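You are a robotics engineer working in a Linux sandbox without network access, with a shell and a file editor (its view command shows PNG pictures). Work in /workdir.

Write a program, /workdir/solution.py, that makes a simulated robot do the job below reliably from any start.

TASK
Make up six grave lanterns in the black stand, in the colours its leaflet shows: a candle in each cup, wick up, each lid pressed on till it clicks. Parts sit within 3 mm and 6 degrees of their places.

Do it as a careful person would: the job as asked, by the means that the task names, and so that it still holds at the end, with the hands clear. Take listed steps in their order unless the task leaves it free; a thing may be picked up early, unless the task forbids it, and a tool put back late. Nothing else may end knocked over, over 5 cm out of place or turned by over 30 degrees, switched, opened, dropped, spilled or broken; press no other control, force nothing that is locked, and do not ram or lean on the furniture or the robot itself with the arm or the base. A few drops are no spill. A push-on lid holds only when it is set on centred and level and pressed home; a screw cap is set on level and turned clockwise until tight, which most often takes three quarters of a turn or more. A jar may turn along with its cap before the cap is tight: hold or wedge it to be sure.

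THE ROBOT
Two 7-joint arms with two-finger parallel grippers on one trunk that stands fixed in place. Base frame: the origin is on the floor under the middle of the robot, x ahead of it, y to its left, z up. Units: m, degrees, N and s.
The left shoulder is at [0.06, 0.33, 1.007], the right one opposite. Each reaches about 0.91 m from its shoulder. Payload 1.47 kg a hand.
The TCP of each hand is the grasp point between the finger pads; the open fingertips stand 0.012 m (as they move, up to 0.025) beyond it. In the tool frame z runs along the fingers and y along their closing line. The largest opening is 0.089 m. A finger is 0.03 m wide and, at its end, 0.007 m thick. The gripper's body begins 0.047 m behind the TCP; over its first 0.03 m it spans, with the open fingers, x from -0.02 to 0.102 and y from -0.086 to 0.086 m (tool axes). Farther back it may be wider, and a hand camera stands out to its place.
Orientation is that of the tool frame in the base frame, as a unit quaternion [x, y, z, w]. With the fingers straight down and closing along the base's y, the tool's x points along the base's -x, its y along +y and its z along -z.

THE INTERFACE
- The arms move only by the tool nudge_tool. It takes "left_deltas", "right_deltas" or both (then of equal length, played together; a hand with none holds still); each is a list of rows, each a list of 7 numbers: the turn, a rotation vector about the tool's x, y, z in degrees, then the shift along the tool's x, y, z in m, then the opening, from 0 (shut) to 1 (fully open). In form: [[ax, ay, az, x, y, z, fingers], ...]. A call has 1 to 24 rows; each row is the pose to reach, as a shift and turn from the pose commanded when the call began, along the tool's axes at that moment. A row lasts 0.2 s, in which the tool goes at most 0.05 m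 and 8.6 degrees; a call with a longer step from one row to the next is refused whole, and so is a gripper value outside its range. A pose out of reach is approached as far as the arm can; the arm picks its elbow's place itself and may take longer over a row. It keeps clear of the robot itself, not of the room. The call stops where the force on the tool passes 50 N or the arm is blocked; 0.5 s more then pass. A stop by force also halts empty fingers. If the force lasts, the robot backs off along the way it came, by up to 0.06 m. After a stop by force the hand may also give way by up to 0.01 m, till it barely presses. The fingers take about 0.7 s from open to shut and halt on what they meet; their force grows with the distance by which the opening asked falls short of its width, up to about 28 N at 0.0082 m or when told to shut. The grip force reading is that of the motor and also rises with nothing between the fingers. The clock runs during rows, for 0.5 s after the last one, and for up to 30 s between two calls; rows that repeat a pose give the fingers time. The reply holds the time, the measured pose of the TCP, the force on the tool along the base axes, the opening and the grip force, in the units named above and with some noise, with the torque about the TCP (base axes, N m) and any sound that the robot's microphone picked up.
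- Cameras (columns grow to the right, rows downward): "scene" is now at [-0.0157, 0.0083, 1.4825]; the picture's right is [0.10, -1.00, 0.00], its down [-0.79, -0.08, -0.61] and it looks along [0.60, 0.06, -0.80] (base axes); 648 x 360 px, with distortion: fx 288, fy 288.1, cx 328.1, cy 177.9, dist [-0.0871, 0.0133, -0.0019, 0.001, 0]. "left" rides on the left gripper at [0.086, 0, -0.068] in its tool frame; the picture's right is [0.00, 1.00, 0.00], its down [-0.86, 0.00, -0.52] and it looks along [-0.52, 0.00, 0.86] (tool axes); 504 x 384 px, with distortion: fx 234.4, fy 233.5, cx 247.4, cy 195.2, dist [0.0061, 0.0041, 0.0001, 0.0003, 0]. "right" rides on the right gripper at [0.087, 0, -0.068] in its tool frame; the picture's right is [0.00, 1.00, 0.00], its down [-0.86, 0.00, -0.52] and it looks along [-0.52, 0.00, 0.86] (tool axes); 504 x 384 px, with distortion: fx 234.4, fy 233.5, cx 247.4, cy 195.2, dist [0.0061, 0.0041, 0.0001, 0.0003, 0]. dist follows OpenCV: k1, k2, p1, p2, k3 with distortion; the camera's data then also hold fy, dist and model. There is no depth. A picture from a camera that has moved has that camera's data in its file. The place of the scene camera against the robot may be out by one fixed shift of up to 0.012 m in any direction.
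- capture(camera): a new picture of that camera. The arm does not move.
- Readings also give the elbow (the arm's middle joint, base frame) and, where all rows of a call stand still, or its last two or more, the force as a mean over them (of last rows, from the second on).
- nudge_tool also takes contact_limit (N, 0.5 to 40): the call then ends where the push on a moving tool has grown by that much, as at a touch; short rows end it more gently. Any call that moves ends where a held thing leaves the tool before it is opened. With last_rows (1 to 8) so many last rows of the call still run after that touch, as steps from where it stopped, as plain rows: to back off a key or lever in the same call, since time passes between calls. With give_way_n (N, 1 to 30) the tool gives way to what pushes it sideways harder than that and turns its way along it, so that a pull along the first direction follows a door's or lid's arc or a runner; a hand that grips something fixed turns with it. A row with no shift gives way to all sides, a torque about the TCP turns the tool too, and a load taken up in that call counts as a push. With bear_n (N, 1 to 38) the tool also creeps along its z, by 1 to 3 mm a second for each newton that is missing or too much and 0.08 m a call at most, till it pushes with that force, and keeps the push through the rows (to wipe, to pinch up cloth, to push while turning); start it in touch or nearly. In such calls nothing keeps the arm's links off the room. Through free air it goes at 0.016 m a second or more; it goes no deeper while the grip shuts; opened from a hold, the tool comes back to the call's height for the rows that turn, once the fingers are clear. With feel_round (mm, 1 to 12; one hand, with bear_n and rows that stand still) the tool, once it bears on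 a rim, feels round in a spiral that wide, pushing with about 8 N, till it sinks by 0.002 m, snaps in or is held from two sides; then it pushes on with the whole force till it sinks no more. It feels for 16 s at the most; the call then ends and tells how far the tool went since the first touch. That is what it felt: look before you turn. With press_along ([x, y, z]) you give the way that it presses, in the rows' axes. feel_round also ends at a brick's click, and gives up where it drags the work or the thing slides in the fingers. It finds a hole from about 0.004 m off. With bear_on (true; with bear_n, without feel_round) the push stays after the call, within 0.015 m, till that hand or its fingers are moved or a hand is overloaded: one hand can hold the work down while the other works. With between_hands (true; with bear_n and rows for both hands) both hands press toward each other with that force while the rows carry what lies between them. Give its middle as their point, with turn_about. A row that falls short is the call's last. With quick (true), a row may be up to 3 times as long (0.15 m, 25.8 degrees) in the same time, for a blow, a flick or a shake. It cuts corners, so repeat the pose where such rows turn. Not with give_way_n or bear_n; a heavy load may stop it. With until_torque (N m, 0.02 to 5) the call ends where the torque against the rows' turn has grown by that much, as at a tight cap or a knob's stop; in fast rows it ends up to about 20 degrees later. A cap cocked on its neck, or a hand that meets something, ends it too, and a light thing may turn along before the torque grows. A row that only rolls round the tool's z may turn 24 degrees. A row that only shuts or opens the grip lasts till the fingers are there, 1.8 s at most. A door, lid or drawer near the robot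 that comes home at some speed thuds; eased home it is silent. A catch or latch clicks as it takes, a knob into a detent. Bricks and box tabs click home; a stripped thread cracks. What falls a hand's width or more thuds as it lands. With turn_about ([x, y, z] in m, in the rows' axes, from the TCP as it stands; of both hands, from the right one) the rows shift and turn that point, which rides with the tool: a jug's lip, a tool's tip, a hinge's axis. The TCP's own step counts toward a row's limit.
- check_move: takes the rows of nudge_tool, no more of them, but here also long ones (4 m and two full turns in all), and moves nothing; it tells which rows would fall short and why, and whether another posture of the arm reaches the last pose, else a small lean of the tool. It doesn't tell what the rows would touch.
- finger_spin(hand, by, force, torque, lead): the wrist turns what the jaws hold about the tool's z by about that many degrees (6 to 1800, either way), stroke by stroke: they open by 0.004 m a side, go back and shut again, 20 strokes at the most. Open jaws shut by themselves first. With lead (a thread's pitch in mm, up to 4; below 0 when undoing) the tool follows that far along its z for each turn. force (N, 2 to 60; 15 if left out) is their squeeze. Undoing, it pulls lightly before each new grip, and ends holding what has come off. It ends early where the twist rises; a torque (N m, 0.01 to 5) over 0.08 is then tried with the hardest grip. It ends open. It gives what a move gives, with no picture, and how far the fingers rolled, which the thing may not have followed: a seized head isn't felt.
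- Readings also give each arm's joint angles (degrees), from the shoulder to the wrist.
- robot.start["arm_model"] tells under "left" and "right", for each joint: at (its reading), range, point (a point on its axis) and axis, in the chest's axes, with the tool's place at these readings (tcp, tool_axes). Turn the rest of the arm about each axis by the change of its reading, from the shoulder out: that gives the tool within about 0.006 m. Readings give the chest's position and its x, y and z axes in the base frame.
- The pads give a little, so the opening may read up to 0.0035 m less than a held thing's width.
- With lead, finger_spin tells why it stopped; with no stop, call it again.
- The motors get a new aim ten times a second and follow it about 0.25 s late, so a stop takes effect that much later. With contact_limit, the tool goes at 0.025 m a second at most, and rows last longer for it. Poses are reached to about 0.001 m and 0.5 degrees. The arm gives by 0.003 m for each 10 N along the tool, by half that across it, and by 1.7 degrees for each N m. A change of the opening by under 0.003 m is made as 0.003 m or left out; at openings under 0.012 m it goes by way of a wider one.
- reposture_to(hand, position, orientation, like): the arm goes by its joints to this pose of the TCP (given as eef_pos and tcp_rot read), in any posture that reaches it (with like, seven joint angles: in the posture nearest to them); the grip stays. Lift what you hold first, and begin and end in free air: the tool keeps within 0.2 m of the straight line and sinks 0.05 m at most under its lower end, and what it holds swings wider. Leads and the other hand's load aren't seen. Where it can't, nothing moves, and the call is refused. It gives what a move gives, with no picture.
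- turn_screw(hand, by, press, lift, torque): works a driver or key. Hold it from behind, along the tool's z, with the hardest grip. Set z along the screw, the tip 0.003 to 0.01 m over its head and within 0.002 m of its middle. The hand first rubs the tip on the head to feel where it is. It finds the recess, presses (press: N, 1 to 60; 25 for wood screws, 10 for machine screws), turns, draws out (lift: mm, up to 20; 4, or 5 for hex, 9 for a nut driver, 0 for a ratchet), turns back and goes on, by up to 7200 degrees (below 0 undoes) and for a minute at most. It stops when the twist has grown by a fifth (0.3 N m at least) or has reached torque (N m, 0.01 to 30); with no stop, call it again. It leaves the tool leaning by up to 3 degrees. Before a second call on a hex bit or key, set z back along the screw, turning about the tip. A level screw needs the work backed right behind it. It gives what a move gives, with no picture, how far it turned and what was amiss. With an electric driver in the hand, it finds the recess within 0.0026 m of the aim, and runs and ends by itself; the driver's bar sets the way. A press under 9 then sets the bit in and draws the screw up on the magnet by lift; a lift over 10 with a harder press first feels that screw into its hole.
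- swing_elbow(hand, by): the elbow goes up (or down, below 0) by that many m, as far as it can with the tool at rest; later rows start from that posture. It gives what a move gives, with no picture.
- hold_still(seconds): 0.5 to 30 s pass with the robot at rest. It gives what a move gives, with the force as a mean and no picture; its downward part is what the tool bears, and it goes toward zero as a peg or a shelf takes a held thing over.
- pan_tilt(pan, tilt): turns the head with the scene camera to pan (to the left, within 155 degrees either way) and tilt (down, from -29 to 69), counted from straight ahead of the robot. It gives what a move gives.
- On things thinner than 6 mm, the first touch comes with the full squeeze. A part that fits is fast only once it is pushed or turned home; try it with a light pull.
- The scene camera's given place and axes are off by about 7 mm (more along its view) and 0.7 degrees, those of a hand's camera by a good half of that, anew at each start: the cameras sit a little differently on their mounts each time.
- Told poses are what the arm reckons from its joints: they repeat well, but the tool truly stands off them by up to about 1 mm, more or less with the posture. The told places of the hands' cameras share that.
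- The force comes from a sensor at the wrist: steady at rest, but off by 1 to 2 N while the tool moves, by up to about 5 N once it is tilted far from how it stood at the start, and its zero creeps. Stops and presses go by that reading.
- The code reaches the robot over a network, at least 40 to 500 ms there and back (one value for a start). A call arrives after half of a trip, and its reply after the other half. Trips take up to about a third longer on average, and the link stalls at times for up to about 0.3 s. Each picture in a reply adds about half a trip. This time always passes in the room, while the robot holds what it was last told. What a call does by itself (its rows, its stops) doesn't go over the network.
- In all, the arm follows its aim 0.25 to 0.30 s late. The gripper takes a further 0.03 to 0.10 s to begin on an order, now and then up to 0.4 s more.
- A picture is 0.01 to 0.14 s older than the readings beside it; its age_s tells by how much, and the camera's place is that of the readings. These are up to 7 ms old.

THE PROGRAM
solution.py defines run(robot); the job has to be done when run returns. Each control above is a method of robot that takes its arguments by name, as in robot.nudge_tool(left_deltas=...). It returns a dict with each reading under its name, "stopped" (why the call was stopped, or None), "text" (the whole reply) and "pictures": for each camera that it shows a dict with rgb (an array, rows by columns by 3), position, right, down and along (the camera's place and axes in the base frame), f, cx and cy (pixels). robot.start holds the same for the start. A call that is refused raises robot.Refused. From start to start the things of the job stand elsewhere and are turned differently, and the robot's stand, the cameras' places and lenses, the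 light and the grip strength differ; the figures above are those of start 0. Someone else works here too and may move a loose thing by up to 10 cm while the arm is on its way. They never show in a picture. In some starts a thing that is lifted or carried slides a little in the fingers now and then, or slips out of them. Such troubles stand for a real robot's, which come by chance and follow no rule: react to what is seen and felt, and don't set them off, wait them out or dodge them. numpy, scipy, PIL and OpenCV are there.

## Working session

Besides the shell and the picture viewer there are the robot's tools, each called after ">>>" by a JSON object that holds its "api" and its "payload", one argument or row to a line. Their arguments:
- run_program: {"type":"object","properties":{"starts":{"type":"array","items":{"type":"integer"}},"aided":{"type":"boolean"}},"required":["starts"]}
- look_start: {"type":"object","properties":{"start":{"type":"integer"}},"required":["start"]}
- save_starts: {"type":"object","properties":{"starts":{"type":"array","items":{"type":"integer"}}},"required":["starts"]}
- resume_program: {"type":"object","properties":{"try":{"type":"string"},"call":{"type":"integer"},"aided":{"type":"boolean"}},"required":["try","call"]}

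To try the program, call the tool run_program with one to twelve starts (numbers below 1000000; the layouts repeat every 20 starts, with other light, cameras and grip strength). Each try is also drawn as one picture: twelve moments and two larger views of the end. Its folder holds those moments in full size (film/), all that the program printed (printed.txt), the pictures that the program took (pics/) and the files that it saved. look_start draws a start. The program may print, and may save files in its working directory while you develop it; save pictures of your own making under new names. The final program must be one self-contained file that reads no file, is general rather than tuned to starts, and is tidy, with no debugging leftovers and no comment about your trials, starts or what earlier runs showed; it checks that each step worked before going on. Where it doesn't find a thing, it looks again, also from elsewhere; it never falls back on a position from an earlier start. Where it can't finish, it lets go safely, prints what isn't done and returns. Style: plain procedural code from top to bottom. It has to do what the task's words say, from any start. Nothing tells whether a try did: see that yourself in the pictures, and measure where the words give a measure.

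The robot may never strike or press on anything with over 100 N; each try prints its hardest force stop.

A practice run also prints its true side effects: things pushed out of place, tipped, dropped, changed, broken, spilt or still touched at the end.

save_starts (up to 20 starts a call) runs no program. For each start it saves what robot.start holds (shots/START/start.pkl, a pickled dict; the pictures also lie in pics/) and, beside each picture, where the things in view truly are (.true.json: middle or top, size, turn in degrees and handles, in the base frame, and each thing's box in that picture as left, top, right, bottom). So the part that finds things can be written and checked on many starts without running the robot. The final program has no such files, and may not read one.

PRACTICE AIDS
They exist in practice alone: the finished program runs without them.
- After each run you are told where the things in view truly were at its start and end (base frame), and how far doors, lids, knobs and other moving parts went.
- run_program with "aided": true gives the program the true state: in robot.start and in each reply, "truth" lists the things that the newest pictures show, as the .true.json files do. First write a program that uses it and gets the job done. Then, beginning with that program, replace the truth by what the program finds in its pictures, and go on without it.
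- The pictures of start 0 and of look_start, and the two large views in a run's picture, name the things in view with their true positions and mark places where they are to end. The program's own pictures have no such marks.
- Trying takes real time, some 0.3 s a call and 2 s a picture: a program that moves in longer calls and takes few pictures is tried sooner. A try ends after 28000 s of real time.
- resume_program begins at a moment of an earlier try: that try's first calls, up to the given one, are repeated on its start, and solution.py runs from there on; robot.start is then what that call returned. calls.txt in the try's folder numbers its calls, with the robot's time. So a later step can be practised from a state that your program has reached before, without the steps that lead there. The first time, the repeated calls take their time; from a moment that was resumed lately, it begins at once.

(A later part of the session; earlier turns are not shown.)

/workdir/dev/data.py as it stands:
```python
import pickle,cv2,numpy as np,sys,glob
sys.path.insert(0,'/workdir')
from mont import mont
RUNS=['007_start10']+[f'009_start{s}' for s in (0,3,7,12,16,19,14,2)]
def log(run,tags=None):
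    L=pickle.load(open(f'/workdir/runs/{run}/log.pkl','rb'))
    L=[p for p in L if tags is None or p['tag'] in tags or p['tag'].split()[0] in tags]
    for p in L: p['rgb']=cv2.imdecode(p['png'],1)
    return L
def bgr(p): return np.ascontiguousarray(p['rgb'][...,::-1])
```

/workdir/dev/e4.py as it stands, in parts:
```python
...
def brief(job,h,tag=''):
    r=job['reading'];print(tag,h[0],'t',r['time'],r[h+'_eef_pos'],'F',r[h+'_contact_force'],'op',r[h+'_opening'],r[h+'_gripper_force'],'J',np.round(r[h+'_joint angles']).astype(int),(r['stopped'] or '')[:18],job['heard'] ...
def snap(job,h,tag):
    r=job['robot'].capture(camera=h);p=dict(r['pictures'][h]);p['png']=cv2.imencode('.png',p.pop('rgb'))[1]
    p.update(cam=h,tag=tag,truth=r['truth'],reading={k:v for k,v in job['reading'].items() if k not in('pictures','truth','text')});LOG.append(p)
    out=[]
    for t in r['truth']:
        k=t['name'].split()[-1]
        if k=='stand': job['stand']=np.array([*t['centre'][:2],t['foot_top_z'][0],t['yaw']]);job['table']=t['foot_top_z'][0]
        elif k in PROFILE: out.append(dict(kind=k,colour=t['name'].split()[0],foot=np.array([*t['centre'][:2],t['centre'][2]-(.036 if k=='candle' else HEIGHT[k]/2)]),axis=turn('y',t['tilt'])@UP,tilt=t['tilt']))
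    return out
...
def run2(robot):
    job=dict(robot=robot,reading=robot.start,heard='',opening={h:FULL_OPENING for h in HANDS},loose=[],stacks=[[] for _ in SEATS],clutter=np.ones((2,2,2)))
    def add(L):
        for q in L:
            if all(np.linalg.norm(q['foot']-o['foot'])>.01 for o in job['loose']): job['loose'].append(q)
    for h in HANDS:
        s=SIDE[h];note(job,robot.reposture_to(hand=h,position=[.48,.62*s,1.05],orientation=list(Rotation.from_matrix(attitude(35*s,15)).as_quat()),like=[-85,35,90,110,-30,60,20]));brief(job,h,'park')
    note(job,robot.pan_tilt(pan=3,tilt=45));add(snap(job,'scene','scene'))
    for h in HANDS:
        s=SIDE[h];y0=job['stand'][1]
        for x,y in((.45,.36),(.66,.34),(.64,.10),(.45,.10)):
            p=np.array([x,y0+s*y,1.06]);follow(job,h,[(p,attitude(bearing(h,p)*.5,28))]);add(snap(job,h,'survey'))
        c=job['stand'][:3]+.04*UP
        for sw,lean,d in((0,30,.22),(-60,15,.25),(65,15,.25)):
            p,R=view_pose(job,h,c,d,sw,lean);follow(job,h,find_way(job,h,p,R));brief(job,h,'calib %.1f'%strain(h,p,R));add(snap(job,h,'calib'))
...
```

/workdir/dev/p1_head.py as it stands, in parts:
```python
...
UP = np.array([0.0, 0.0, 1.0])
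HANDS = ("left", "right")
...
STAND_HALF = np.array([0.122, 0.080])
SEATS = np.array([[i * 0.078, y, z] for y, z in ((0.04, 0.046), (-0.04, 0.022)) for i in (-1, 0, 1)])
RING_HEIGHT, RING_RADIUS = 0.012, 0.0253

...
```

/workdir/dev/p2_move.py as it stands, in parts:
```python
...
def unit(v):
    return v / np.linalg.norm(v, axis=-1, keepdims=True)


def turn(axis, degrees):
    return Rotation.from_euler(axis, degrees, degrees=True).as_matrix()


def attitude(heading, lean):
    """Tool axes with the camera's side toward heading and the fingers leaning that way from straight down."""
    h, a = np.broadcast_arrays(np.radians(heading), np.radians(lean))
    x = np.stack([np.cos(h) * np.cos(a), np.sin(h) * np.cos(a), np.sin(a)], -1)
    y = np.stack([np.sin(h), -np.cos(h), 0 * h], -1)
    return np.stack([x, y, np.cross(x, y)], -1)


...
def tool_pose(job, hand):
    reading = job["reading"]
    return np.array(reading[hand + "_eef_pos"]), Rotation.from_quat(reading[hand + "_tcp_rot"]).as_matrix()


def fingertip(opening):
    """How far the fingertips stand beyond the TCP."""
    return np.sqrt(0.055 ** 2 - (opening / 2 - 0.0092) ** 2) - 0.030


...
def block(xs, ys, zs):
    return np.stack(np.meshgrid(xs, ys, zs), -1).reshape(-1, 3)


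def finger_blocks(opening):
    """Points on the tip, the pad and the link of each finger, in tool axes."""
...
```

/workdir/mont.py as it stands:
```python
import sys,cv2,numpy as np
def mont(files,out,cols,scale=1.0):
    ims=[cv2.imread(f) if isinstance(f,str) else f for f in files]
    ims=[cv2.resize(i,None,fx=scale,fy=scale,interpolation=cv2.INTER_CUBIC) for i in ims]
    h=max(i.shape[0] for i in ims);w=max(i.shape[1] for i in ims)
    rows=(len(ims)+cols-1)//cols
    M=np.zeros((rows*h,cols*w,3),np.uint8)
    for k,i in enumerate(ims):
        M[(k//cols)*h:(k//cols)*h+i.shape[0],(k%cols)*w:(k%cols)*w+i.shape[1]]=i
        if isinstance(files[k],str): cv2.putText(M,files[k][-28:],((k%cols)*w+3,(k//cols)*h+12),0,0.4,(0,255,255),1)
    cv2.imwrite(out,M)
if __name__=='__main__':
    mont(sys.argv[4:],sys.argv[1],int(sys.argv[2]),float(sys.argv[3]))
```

View /workdir/tmp/a.png

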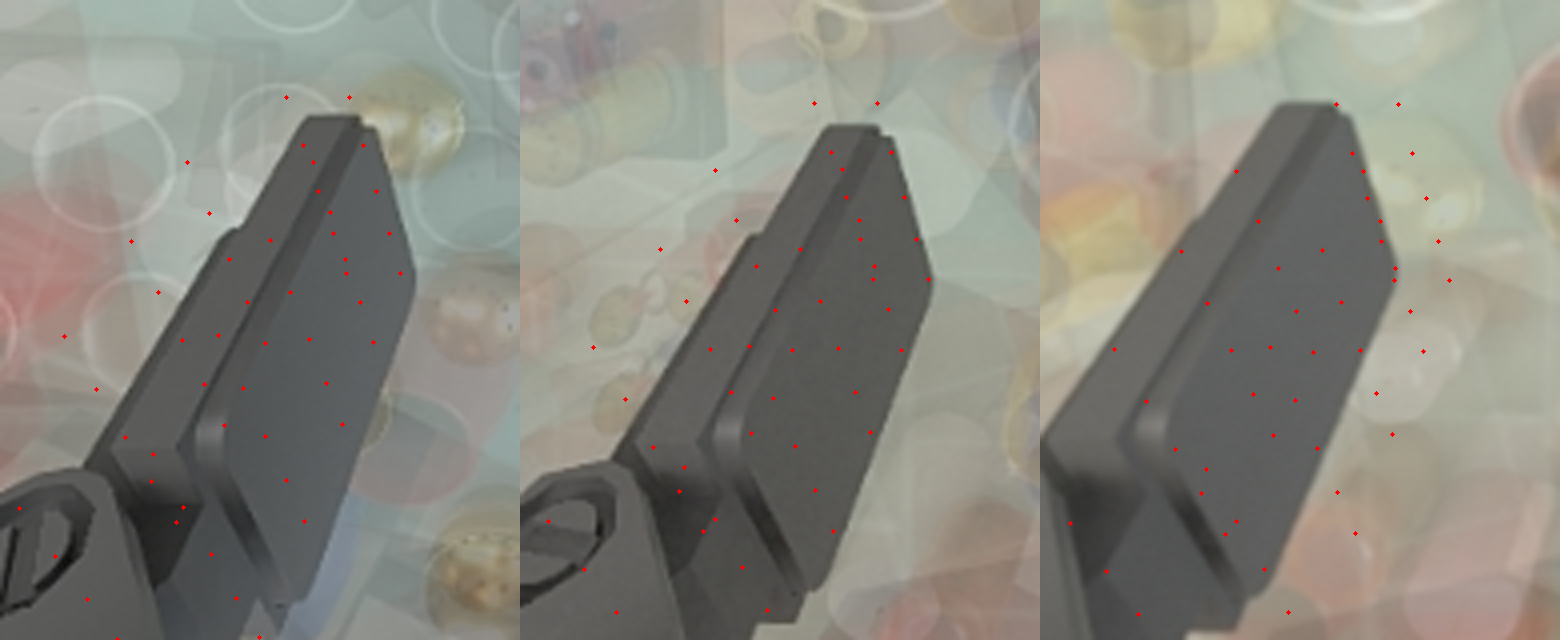

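```bash
cd /workdir/dev
sed -i 's/i \* 0.078/i * 0.080/; s/RING_HEIGHT, RING_RADIUS = 0.012, 0.0253/RING_HEIGHT, RING_RADIUS = 0.012, 0.0257/' p1_head.py
cat >> p1_head.py <<'E'
KIND = {"red": "cup", "blue": "cup", "yellow": "cup", "white": "candle", "gold": "lid"}

# The grid over the table on which other things are mapped.
MAP_CORNER, MAP_CELL, MAP_SHAPE = (0.20, -0.80), 0.008, (118, 200, 46)
E
cat > p3_see.py <<'E'


# ---------------------------------------------------------------- pictures

def circle(count):
    angles = np.arange(count) * 2 * np.pi / count
    return np.stack([np.cos(angles), np.sin(angles), 0 * angles], -1)


def remount(picture, error):
    """Correct a picture's camera by a shift and a turn in the camera's own axes."""
    told = np.array([picture["right"], picture["down"], picture["along"]], float)
    picture["eye"] = np.array(picture["position"], float) + error[:3] @ told
    picture["axes"] = Rotation.from_rotvec(error[3:]).as_matrix() @ told


def project(picture, points):
    local = (points - picture["eye"]) @ picture["axes"].T
    depth = np.maximum(local[..., 2], 0.01)
    x, y = np.clip(local[..., 0] / depth, -3, 3), np.clip(local[..., 1] / depth, -3, 3)
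    k1, k2, p1, p2, k3 = picture["dist"]
    r = np.minimum(x * x + y * y, 2.6)
    gain = 1 + r * (k1 + r * (k2 + r * k3))
    u = x * gain + 2 * p1 * x * y + p2 * (r + 2 * x * x)
    v = y * gain + 2 * p2 * x * y + p1 * (r + 2 * y * y)
    return np.stack([picture["f"] * u + picture["cx"], picture["fy"] * v + picture["cy"]], -1)


def sight_lines(picture, pixels):
    lens = np.array([[picture["f"], 0, picture["cx"]], [0, picture["fy"], picture["cy"]], [0, 0, 1]])
    flat = cv2.undistortPoints(np.array(pixels, float).reshape(-1, 1, 2), lens, np.array(picture["dist"], float))[:, 0]
    return np.c_[flat, np.ones(len(flat))] @ picture["axes"]


def at_height(picture, pixels, height):
    lines = sight_lines(picture, pixels)
    return picture["eye"] + lines * (height - picture["eye"][2]) / np.minimum(lines[:, 2:], -0.01)


def sample(image, pixels):
    """The image's values at pixels, zero outside it."""
    flat = pixels.reshape(-1, 2).astype(np.float32)
    padded = np.resize(flat, (-(-len(flat) // 512), 512, 2))
    values = cv2.remap(image, padded, None, cv2.INTER_LINEAR)
    return values.reshape(-1, *image.shape[2:])[:len(flat)].reshape(*pixels.shape[:-1], *image.shape[2:])


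def shadow(picture, clouds, grow=0):
    """The mask of the pixels that convex clouds of points cover."""
    mask = np.zeros(picture["image"].shape[:2], np.uint8)
    for points in clouds:
        cv2.fillConvexPoly(mask, cv2.convexHull(project(picture, points).round().astype(np.int32)), 1)
    return cv2.dilate(mask, np.ones((2 * grow + 1,) * 2, np.uint8)).astype(np.float32)


def ramp(value, none, full):
    return np.clip((value - none) / (full - none), 0, 1).astype(np.float32)


def tints(image):
    logs = np.log(image + 6)
    return logs[..., 0] - logs[..., 1], logs[..., 2] - logs[..., 1], logs.max(-1)


def table_tint(image):
    """Redness, blueness and brightness of the green table top, against which the other colours are judged."""
    red, blue, light = tints(cv2.GaussianBlur(image, (0, 0), 2))
    green = (red < -0.04) & (red > -0.35) & (blue < 0.02) & (blue > -0.3) & (red + blue < -0.14) & (light > 4.3)
    return [np.median(tint[green] if green.any() else tint) for tint in (red, blue, light)]


def colour_maps(image, reference):
    """How much each pixel looks like each kind of thing, from 0 to 1."""
    red, blue, light = (tint - base for tint, base in zip(tints(image), reference))
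    golden = ramp(-blue - 1.1 * red, -0.05, 0.1)
    return {
        "red": ramp(red, 0.55, 0.9) * ramp(blue + 0.3 * red, -0.2, 0),
        "blue": ramp(blue, 0.3, 0.55) * ramp(red, 0.2, 0),
        "yellow": ramp(blue, -0.45, -0.9) * golden,
        "gold": ramp(blue, -0.18, -0.42) * golden,
        "white": (ramp(red + 0.4 * blue, 0.05, 0.11) * ramp(red - blue, 0.46, 0.34) * ramp(red, 0.36, 0.28)
                  * ramp(blue, 0.28, 0.2) * ramp(light, -0.9, -0.5)),
        "table": (ramp(np.abs(red + 0.4 * blue), 0.11, 0.05) * ramp(np.abs(blue), 0.2, 0.1)
                  * ramp(light, -0.9, -0.6)),
        "blueness": blue.astype(np.float32),
        "light": light.astype(np.float32),
    }


def take_picture(job, camera):
    picture = dict(job["robot"].capture(camera=camera)["pictures"][camera], camera=camera)
    picture.setdefault("fy", picture["f"])
    picture.setdefault("dist", np.zeros(5))
    image = picture["image"] = cv2.GaussianBlur(np.asarray(picture.pop("rgb"), np.float32), (0, 0), 0.7)
    if camera not in job["tint"]:
        job["tint"][camera] = table_tint(image)
    picture.update(colour_maps(image, job["tint"][camera]))
    remount(picture, job["mount"][camera])
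    if camera in HANDS:
        picture["tool"], picture["opening"] = tool_pose(job, camera), job["reading"][camera + "_opening"]
    mask_fingers(picture)
    return picture


def mask_fingers(picture):
    clouds = []
    if "tool" in picture:
        place, axes = picture["tool"]
        for tip, pad, link in finger_blocks(picture["opening"]):
            root = link * [1, 0.25, 1] + [0, 0, -0.025]
            clouds += [place + np.vstack(cloud) @ axes.T for cloud in ([tip, pad], [link, link[[0, 5]] * [1, 0.7, 1], root])]
    picture["clear"] = 1 - shadow(picture, clouds, 2)


def peak(scores, offsets):
    """For each row of scores, the offset of its highest point, between the samples, and its height."""
    rows, best = np.arange(len(scores)), scores[:, 1:-1].argmax(1) + 1
    before, top, after = (scores[rows, best + k] for k in (-1, 0, 1))
    shift = np.clip((after - before) / np.maximum(2 * (2 * top - before - after), 1e-6), -0.5, 0.5)
    return offsets[best] + shift * (offsets[1] - offsets[0]), top


def across_line(picture, points, along, outward):
    """Pixels of points on a line in space, and the picture's direction across that line, toward outward."""
    pixels = project(picture, points)
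    normals = unit(project(picture, points + 1e-4 * along) - pixels + 1e-9)[:, ::-1] * [1, -1]
    sign = np.sign(((project(picture, points + 1e-4 * outward) - pixels) * normals).sum(1, keepdims=True))
    return pixels, normals * sign


# ---------------------------------------------------------------- the stand and the cameras' mounts

RING_RAYS = np.tile(circle(28), (len(SEATS), 1))
RING_POINTS = np.repeat(SEATS, 28, 0) + RING_RADIUS * RING_RAYS + RING_HEIGHT * UP


def ridges(picture):
    """Thin bright colourless lines on a dark ground, as the tops of the rings are."""
    if "ridges" not in picture:
        grey = picture["image"].min(2)
        ground = cv2.GaussianBlur(picture["image"].max(2), (0, 0), 3)
        picture["ridges"] = np.tanh(2 * (grey - cv2.GaussianBlur(grey, (0, 0), 3)) / (ground + 15))
    return picture["ridges"]


def search_stand(pictures, heights):
    """Score and rough pose (x, y, table height, yaw) of the best match of the six rings anywhere on the table."""
    cell = 0.004
    grid = block(np.arange(0.3, 1.0, cell), np.arange(-0.5, 0.5, cell), [0.0]).reshape(250, -1, 3)
    span = np.hypot(*np.mgrid[-8:9, -8:9]) * cell
    kernel = np.exp(-((span - RING_RADIUS) / 0.003) ** 2).astype(np.float32)
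    best = (-np.inf, None)
    for height in heights:
        tiers = {}
        for level in set(SEATS[:, 2]):
            flat = sum(sample(np.maximum(ridges(picture), 0), project(picture, grid + (height + level + RING_HEIGHT) * UP))
                       for picture in pictures) / len(pictures)
            rings = cv2.filter2D(flat, -1, kernel / kernel.sum()) - cv2.GaussianBlur(flat, (0, 0), 2)
            tiers[level] = np.sqrt(np.maximum(rings, 0))
        for yaw in range(-180, 180, 3):
            shifts = (SEATS @ turn("z", yaw).T / cell).round().astype(int)
            score = np.mean([np.roll(tiers[seat[2]], (-j, -i), (0, 1)) for seat, (i, j, _) in zip(SEATS, shifts)], 0)
            if score.max() > best[0]:
                best = (score.max(), np.array([*grid.reshape(-1, 3)[score.argmax(), :2], height, yaw]))
    return best


def ring_points(stand):
    return stand[:3] + RING_POINTS @ turn("z", stand[3]).T


def trace_rings(picture, stand, reach):
    """Where the ring tops show near where they are expected: pixels, directions across them, and weights."""
    rays = RING_RAYS @ turn("z", stand[3]).T
    pixels, normals = across_line(picture, ring_points(stand), np.cross(UP, rays), rays)
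    offsets = np.arange(-reach, reach + 0.1, 0.5)
    lines = pixels[:, None] + offsets[:, None] * normals[:, None]
    found, strength = peak(sample(ridges(picture), lines), offsets)
    seen = sample(picture["clear"], lines).min(1) > 0.99
    return pixels + found[:, None] * normals, normals, ramp(strength, 0.08, 0.3) * seen


def misfit(picture, points, trace):
    pixels, normals, weights = trace
    return weights * ((project(picture, points) - pixels) * normals).sum(1)


def finger_edges(opening):
    """Points on the outline of the open fingers as the hand's camera sees it, with directions along and out."""
    y, z = opening / 2, fingertip(opening)
    edges = ([[(FE[0], y + d, z), (0, 1, 0), (1, 0, 1)] for d in (0.0032, 0.004, 0.0048, 0.0056)]
             + [[(x, y + FE[1], z), (1, 0, 0), (0, -1, 0)] for x in (0.007, 0.002, -0.003, -0.008)]
             + [[(FE[2], y, z - d), (0, 0, 1), (0, -1, 0)] for d in (0.010, 0.018, 0.026)]
             + [[(0.015, y + FE[3], z - d), (0, 0, 1), (0, 1, 0)] for d in (0.004, 0.007, 0.010)])
    return np.moveaxis(np.vstack([edges, np.array(edges) * [1, -1, 1]]), 1, 0)
FE=np.array([.015,0,-.0145,.0075])

def trace_fingers(pictures, reach):
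    """The finger edges in the mean of a hand's pictures, in which all else blurs out."""
    first, (place, axes) = pictures[0], pictures[0]["tool"]
    points, along, outward = finger_edges(first["opening"]) @ axes.T
    pixels, normals = across_line(first, place + points, along, outward)
    mean = np.mean([picture["image"].mean(2) for picture in pictures], 0)
    offsets = np.arange(-reach, reach + 0.1, 0.5)
    profile = sample(mean, pixels[:, None] + offsets[:, None] * normals[:, None])
    found, strength = peak(np.gradient(profile, 0.5, axis=1), offsets)
    return place + points, (pixels + found[:, None] * normals, normals, ramp(strength, 4, 10))


def calibrate(job, pictures):
    """Fit the stand's pose and the hand cameras' mounts to the rings and the fingers; gives the share of ring seen."""
    hands = [hand for hand in HANDS if any(picture["camera"] == hand for picture in pictures)]
    spread = np.array([0.004] * 3 + [0.007] * 3)
    stand_spread, first = np.array([0.03, 0.03, 0.03, 10]), job["stand"].copy()

    def apply(values):
        job["stand"] = first + values[:4] * stand_spread
        for k, hand in enumerate(hands):
            job["mount"][hand] = values[4 + 6 * k:10 + 6 * k] * spread
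        for picture in pictures:
            remount(picture, job["mount"][picture["camera"]])

    def residuals(values):
        apply(values)
        rings, sags = ring_points(job["stand"]), 0.0005 * values[4 + 6 * len(hands):].reshape(-1, 3)
        errors = np.concatenate([misfit(*args) for args in zip(pictures, rings + sags[:, None], ring_traces)])
        edges = np.concatenate([misfit(own[0], *trace) for own, trace in zip(by_hand, finger_traces)])
        return np.r_[values, soften(errors, reach / 6), 2.5 * soften(edges, reach / 3)]

    by_hand = [[picture for picture in pictures if picture["camera"] == hand] for hand in hands]
    values = np.zeros(4 + 6 * len(hands) + 3 * len(pictures))
    for reach in (11, 8, 5, 2.5, 2.5):
        ring_traces = [trace_rings(picture, job["stand"], reach) for picture in pictures]
        finger_traces = [trace_fingers(own, 1.8 * reach) for own in by_hand]
        values = least_squares(residuals, values, max_nfev=8).x
        apply(values)
    return float(np.max([np.mean(weights > 0.5) for _, _, weights in ring_traces]))


def soften(errors, scale):
    """Residuals whose squares grow ever more slowly beyond scale, so that stray ones count little."""
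    return np.sign(errors) * scale * np.sqrt(np.log1p((errors / scale) ** 2))
E
cat >> data.py <<'E'
import types
def lib():
    m=types.ModuleType('sol');src=''.join(open(f).read() for f in sorted(glob.glob('/workdir/dev/p[0-9]*.py')));open('/workdir/tmp/lib.py','w').write(src);exec(compile(src,'/workdir/tmp/lib.py','exec'),m.__dict__);return m
def newjob(): return dict(tint={},mount={c:np.zeros(6) for c in('left','right','scene')},loose=[],stacks=[[] for _ in range(6)])
def pic(S,job,p):
    job['robot']=types.SimpleNamespace(capture=lambda camera:{'pictures':{camera:p}});job['reading']=p['reading'];return S.take_picture(job,p['cam'])
def tstand(L):
    t=[t for p in L for t in p['truth'] if 'stand' in t['name']][0];return np.array([*t['centre'][:2],t['foot_top_z'][0],t['yaw']])
def show(p): return np.ascontiguousarray(p['image'][...,::-1].clip(0,255).astype(np.uint8))
np.set_printoptions(suppress=True,linewidth=200)
E
cat > t1.py <<'E'
from data import *
import time
S=lib();FR=[];RR=[]
for run in RUNS:
    job=newjob();L=log(run,['scene','survey','calib']);P=[pic(S,job,p) for p in L];T=tstand(L);k=np.array([1e3,1e3,1e3,1])
    t=time.time();sc,job['stand']=S.search_stand(P[:1],[.74]);a=((job['stand']-T)*k).round(0)
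    sc2,job['stand']=S.search_stand([P[3],P[4],P[10],P[11]],np.arange(.70,.79,.01));b=((job['stand']-T)*k).round(0);t1=time.time()-t
    q=S.calibrate(job,P[1:])
    print(run[4:],'%.2f'%sc,a,'%.2f'%sc2,b,'%.2f'%q,((job['stand']-T)*k).round(1),[(job['mount'][h]*1000).round(1).tolist() for h in S.HANDS],'%.1f %.1f'%(t1,time.time()-t))
    for h in S.HANDS:
        own=[p for p in P if p['camera']==h];FR.append(S.misfit(own[0],*S.trace_fingers(own,4)))
    for p in P[1:]:
        if p['tag']=='calib':
            tr=S.trace_rings(p,job['stand'],3);RR.append(S.misfit(p,S.ring_points(job['stand']),tr).reshape(6,28))
print(np.mean(FR,0).round(1).reshape(2,-1),np.std(FR,0).round(1).reshape(2,-1),sep='\n')
RR=np.array(RR);C=S.circle(28);print(RR.mean((0,2)).round(2),(2*RR*C[:,0]).mean((0,2)).round(2),(2*RR*C[:,1]).mean((0,2)).round(2),RR.std())
E
python3 t1.py
```

```text
start10 0.65 [-9.  7. -5.  1.] 0.50 [  3.  -1. -15.   1.] 1.00 [ 0.4 -0.5 -1.8  0.4] [[1.6, 0.5, -8.2, 4.4, -3.4, -0.3], [0.3, -3.7, -2.5, -3.0, 1.5, 4.5]] 0.4 2.0
start0 0.60 [ -1. -15.  -2.   0.] 0.51 [-1.  1. -2.  0.] 1.00 [-0.3 -0.5 -2.5 -0.1] [[2.1, -4.0, -5.6, 2.7, 9.7, 2.5], [-1.4, -0.7, 6.8, -0.7, 0.4, -3.9]] 0.4 1.9
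start3 0.65 [ 7.  6. -9.  0.] 0.57 [-1. -2.  1.  0.] 1.00 [ 0.4 -0.4 -2.7 -0.1] [[-1.9, 0.2, 0.3, 0.9, 0.6, -0.9], [-2.9, -2.5, -1.2, 3.7, -7.0, -1.4]] 0.4 2.0
start7 0.58 [  3. -10.   0.   2.] 0.54 [3. 2. 0. 2.] 1.00 [ 0.1  0.1 -2.2 -0. ] [[3.8, -0.0, 0.7, 1.9, -0.3, 4.3], [-1.7, 1.3, 5.2, 3.1, -4.0, -0.9]] 0.4 2.1
start12 0.60 [ 2.  3. -7.  0.] 0.50 [ 6. -1.  3.  0.] 1.00 [ 0.3 -0.2 -2.7  0.5] [[3.8, 3.2, 5.7, 8.9, 6.5, -0.8], [0.7, -0.0, 0.8, 5.1, 3.8, 5.1]] 0.4 2.1
start16 0.63 [16. -1.  4.  0.] 0.44 [  4.   3. -16.   0.] 1.00 [ 0.2 -0.1 -2.8 -0.4] [[4.7, -0.7, 0.3, 6.8, -7.7, 8.1], [-2.8, -0.6, 5.2, 1.9, 2.8, 8.5]] 0.4 2.2
start19 0.59 [10.  0.  1.  1.] 0.50 [-2.  0. -9.  1.] 1.00 [-0.1  0.3 -2.4  0.1] [[2.2, -1.3, 8.5, 3.9, -0.8, -1.9], [-1.3, 0.2, -4.3, -2.4, 0.9, -2.3]] 0.4 2.3
start14 0.60 [-14.   0.   2.  -1.] 0.52 [ 2.  0. -8. -1.] 1.00 [ 0.2 -0.7 -1.9 -0. ] [[1.5, 2.1, -7.9, 3.5, 2.6, 4.7], [-2.1, -3.5, -8.9, 4.3, -3.6, -2.6]] 0.4 2.2
start2 0.60 [-9. 15.  3.  1.] 0.53 [ 3.  3. -7. -2.] 1.00 [ 1.1  0.4 -2.5  0.2] [[3.5, -0.3, 2.2, -0.3, -1.4, 5.7], [0.1, -0.9, -0.8, 5.0, 0.6, -5.9]] 0.4 2.1
[[ 0.2  0.1  0.1  0.1 -0.1 -0.1 -0.  -0.   0.  -0.   0.1  0.  -0.1 -0.1]
 [ 0.1  0.   0.   0.  -0.2 -0.1 -0.1 -0.1  0.1  0.   0.  -0.1 -0.1 -0.1]]
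[[0.1 0.1 0.1 0.1 0.2 0.1 0.2 0.2 0.1 0.2 0.2 0.1 0.1 0.2]
 [0.1 0.1 0.1 0.1 0.1 0.2 0.2 0.1 0.2 0.2 0.2 0.1 0.2 0.1]]
[0.08 0.08 0.07 0.09 0.08 0.07] [ 0.04 -0.03 -0.12 -0.09 -0.11 -0.11] [0.02 0.03 0.04 0.15 0.16 0.18] 0.36462507509917486
```

```bash
cd /workdir; ls; ls dev; wc -l dev/*.py; cat dev/p1_head.py dev/p2_move.py
```

```text
dev
mont.py
pics
runs
shots
solution.py
start0
tmp
data.py
e1.py
e2.py
e3.py
e4.py
e5.py
lib0.py
p1_head.py
p2_move.py
p3_see.py
p4_plan.py
sw.py
t1.py
vis0.py
   20 dev/data.py
   28 dev/e1.py
   45 dev/e2.py
   14 dev/e3.py
   95 dev/e4.py
   12 dev/e5.py
   33 dev/lib0.py
   39 dev/p1_head.py
  181 dev/p2_move.py
  242 dev/p3_see.py
   91 dev/p4_plan.py
    7 dev/sw.py
   16 dev/t1.py
   19 dev/vis0.py
  842 total
"""Make up six grave lanterns in the two-tier stand: cups, then candles, then lids pressed home."""
import cv2
import numpy as np
from scipy import ndimage
from scipy.optimize import least_squares, linear_sum_assignment
from scipy.spatial.transform import Rotation

UP = np.array([0.0, 0.0, 1.0])
HANDS = ("left", "right")
SIDE = {"left": 1, "right": -1}
OTHER = {"left": "right", "right": "left"}
FULL_OPENING = 0.0888
CAMERA_MOUNT = np.array([0.086, 0.0, -0.068])
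CAMERA_AIM = np.array([-0.42, 0.0, 0.907])

# The stand, in its own axes: x along the rows, y toward the upper tier, z up from the table.
STAND_HALF = np.array([0.122, 0.080])
SEATS = np.array([[i * 0.080, y, z] for y, z in ((0.04, 0.046), (-0.04, 0.022)) for i in (-1, 0, 1)])
RING_HEIGHT, RING_RADIUS = 0.012, 0.0257

# The parts: outline as (radius, height) pairs, width between the pads, how far the jaws are told to go
# under that width, height of the fingertips over the part's foot, and height of that foot over the seat.
PROFILE = {
    "cup": [(0.022, 0.0), (0.0255, 0.027), (0.0265, 0.034), (0.0266, 0.040), (0.0258, 0.047), (0.022, 0.070)],
    "candle": [(0.018, 0.0), (0.018, 0.064)],
    "lid": [(0.025, 0.0), (0.0254, 0.009), (0.0235, 0.014), (0.020, 0.019), (0.015, 0.0235), (0.008, 0.027),
            (0.001, 0.028)],
}
HEIGHT = {kind: outline[-1][1] for kind, outline in PROFILE.items()}
RADIUS = {kind: max(r for r, _ in outline) for kind, outline in PROFILE.items()}
WIDTH = {"cup": 0.052, "candle": 0.036, "lid": 0.0505}
SQUEEZE = {"cup": 0.006, "candle": 0.009, "lid": 0.009}
TIP_HEIGHT = {"cup": 0.024, "candle": 0.047, "lid": 0.0015}
SEAT_HEIGHT = {"cup": 0.0, "candle": 0.004, "lid": 0.063}
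MOUTH_HEIGHT = {"cup": RING_HEIGHT, "candle": 0.070, "lid": 0.070}
KIND = {"red": "cup", "blue": "cup", "yellow": "cup", "white": "candle", "gold": "lid"}

# The grid over the table on which other things are mapped.
MAP_CORNER, MAP_CELL, MAP_SHAPE = (0.20, -0.80), 0.008, (118, 200, 46)


# ---------------------------------------------------------------- moving

def unit(v):
    return v / np.linalg.norm(v, axis=-1, keepdims=True)


def turn(axis, degrees):
    return Rotation.from_euler(axis, degrees, degrees=True).as_matrix()


def attitude(heading, lean):
    """Tool axes with the camera's side toward heading and the fingers leaning that way from straight down."""
    h, a = np.broadcast_arrays(np.radians(heading), np.radians(lean))
    x = np.stack([np.cos(h) * np.cos(a), np.sin(h) * np.cos(a), np.sin(a)], -1)
    y = np.stack([np.sin(h), -np.cos(h), 0 * h], -1)
    return np.stack([x, y, np.cross(x, y)], -1)


def heading_lean(axes):
    return np.degrees([np.arctan2(axes[0, 1], -axes[1, 1]), np.arctan2(axes[2, 0], -axes[2, 2])])


def shoulder(hand):
    return np.array([0.06, 0.33 * SIDE[hand], 1.007])


def bearing(hand, point):
    way = point - shoulder(hand)
    return np.degrees(np.arctan2(way[..., 1], way[..., 0]))


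def tool_pose(job, hand):
    reading = job["reading"]
    return np.array(reading[hand + "_eef_pos"]), Rotation.from_quat(reading[hand + "_tcp_rot"]).as_matrix()


def fingertip(opening):
    """How far the fingertips stand beyond the TCP."""
    return np.sqrt(0.055 ** 2 - (opening / 2 - 0.0092) ** 2) - 0.030


def note(job, reply):
    job["reading"] = reply
    job["heard"] += str(reply.get("heard", ""))
    return not reply["stopped"]


def send(job, hand, steps, **options):
    """Play rows of turn and shift with the present grip; tells whether they ran to their end."""
    grip = float(np.clip(job["opening"][hand] / FULL_OPENING, 0, 1))
    rows = [[*map(float, step), grip] for step in steps]
    return note(job, job["robot"].nudge_tool(**{hand + "_deltas": rows}, **options))


def set_fingers(job, hand, opening):
    job["opening"][hand] = opening
    send(job, hand, np.zeros((3, 6)))
    return job["reading"][hand + "_opening"]


def follow(job, hand, poses, step=0.035, **options):
    """Go through poses in straight lines, easing in and out of each; tells whether nothing stopped the hand."""
    place, axes = tool_pose(job, hand)
    track = [(place, axes)]
    for goal, goal_axes in poses:
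        swing = Rotation.from_matrix(axes.T @ goal_axes).as_rotvec()
        count = int(np.ceil(max(np.linalg.norm(goal - place) / step, np.degrees(np.linalg.norm(swing)) / 6, 1)))
        for share in np.arange(1, count + 1) / count:
            share -= 0.3 * np.sin(2 * np.pi * share) / (2 * np.pi)
            track.append((place + share * (goal - place), axes @ Rotation.from_rotvec(share * swing).as_matrix()))
        place, axes = goal, goal_axes
    track.append(track[-1])
    for first in range(1, len(track), 24):
        place, axes = track[first - 1]
        steps = [[*Rotation.from_matrix(axes.T @ a).as_rotvec(degrees=True), *(axes.T @ (p - place))]
                 for p, a in track[first:first + 24]]
        if not send(job, hand, steps, **options):
            return False
    return True


def settle(job, hand, place, axes):
    """Bring the tool exactly to a pose close by; tells whether it got there."""
    for _ in range(4):
        now, now_axes = tool_pose(job, hand)
        miss = (now - place) * [1, 1, 0.4]
        if np.linalg.norm(miss) < 0.0004 and np.abs(now_axes - axes).max() < 0.007:
            return True
        if not follow(job, hand, [(place, axes)], step=0.015):
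            return False
    return np.linalg.norm(tool_pose(job, hand)[0] - place) < 0.002


# ---------------------------------------------------------------- room for the hand and reach of the arm

def block(xs, ys, zs):
    return np.stack(np.meshgrid(xs, ys, zs), -1).reshape(-1, 3)


def finger_blocks(opening):
    """Points on the tip, the pad and the link of each finger, in tool axes."""
    y, z = opening / 2, fingertip(opening)
    across = np.linspace(-0.015, 0.015, 5)
    knuckle, joint = np.array([0, y + 0.015, z - 0.040]), np.array([0, 0.057 + 0.66 * y, -0.030 - 0.8 * y])
    link = np.linspace(knuckle, joint, 5)
    one = [block(across, [y, y + 0.007], [z]), block(across, [y, y + 0.013], z - np.linspace(0.010, 0.040, 4)),
           np.vstack([link + [x, 0, 0] for x in (-0.012, 0.012)])]
    return [[piece * [1, side, 1] for piece in one] for side in (1, -1)]


def hand_points(opening):
    """Points on the outside of the hand in tool axes, and the room that each should have."""
    fingers = np.vstack([piece for finger in finger_blocks(opening) for piece in finger])
    body = np.vstack([
        block(np.linspace(-0.025, 0.025, 3), np.linspace(-0.052, 0.052, 5), [-0.047]),
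        block([-0.036, 0.036], np.linspace(-0.052, 0.052, 4), [-0.09, -0.13, -0.17, -0.21, -0.25]),
        block([-0.058], [-0.016, 0.016], [-0.082, -0.118]),
        np.array([[x, y, z] for y in (-0.014, 0.014)
                  for x, z in ((0.06, -0.10), (0.08, -0.075), (0.10, -0.062), (0.115, -0.083))])])
    return np.vstack([fingers, body]), np.r_[np.full(len(fingers), 0.007), np.full(len(body), 0.018)]


def middle(part):
    return part["foot"] + part["axis"] * HEIGHT[part["kind"]] / 2


def upright(part):
    return part["axis"][2] > 0.97


def column_gap(beside, above):
    return np.hypot(np.maximum(beside, 0), np.maximum(above, 0)) + np.minimum(np.maximum(beside, above), 0)


def room_at(job, points, skip=()):
    """Distance from points to the stand, the parts but those in skip, and whatever else is on the table."""
    cells = (points - [*MAP_CORNER, job["table"]]) / MAP_CELL
    room = ndimage.map_coordinates(job["clutter"], np.moveaxis(cells, -1, 0), order=1, mode="nearest")
    local = (points - job["stand"][:3]) @ turn("z", job["stand"][3])
    for seat in SEATS[[1, 4]]:
        out = np.abs(local[..., :2] - seat[:2]) - STAND_HALF * [1, 0.5]
        room = np.minimum(room, column_gap(column_gap(out[..., 0], out[..., 1]), local[..., 2] - seat[2] - RING_HEIGHT))
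    for part in job["loose"] + [part for stack in job["stacks"] for part in stack]:
        if not any(part is other for other in skip):
            kind, centre = part["kind"], middle(part)
            radius = RADIUS[kind] if abs(part["axis"][2]) > 0.9 else max(RADIUS[kind], HEIGHT[kind] / 2)
            top = centre[2] + max(HEIGHT[kind] / 2 * abs(part["axis"][2]), RADIUS[kind] * (1 - part["axis"][2] ** 2))
            beside = np.hypot(points[..., 0] - centre[0], points[..., 1] - centre[1]) - radius
            room = np.minimum(room, column_gap(beside, points[..., 2] - top))
    return room


def crowding(job, places, axes, opening, skip=()):
    """Cost of tool poses for coming near things: 0 with room to spare, 10 where the hand would touch."""
    points, wanted = hand_points(opening)
    points = places[..., None, :] + points @ np.swapaxes(axes, -1, -2)
    room = room_at(job, points, skip)
    room = np.where(wanted > 0.01, np.minimum(room, points[..., 2] - job["table"]), room)
    share = (room / wanted).min(-1)
    return 10 * np.maximum(1 - share, 0) ** 2 + 0.3 * np.clip(2 - share, 0, 1)


def strain(hand, places, axes):
    """Cost of tool poses for the arm: high when it is stretched or folded, or its wrist straight or wound up."""
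    along = axes[..., 2]
    flange = places - 0.247 * along - shoulder(hand)
    forearm = unit(flange)
    for _ in range(3):
        wrist = flange - 0.076 * unit(forearm - along * (forearm * along).sum(-1, keepdims=True) + 1e-9)
        span = np.linalg.norm(wrist, axis=-1, keepdims=True)
        out = wrist / span
        dip = np.arccos(np.clip((span ** 2 + 0.351 ** 2 - 0.298 ** 2) / (2 * span * 0.351), -1, 1)) + 0.222
        forearm = out * np.cos(dip) - unit(UP - out * out[..., 2:]) * np.sin(dip)
    bend = np.degrees(np.arccos(np.clip((forearm * along).sum(-1), -1, 1)))
    beyond = (np.cross(forearm, along) * unit(np.cross(out, UP))).sum(-1)
    span = span[..., 0]
    return ((np.maximum(span - 0.620, 0) / 0.012) ** 2 + 1000 * np.maximum(span - 0.642, 0)
            + (np.maximum(0.21 - span, 0) / 0.02) ** 2 + (np.maximum(28 - bend, 0) / 8) ** 2
            + (np.maximum(beyond, 0) / 0.15) ** 2)
```

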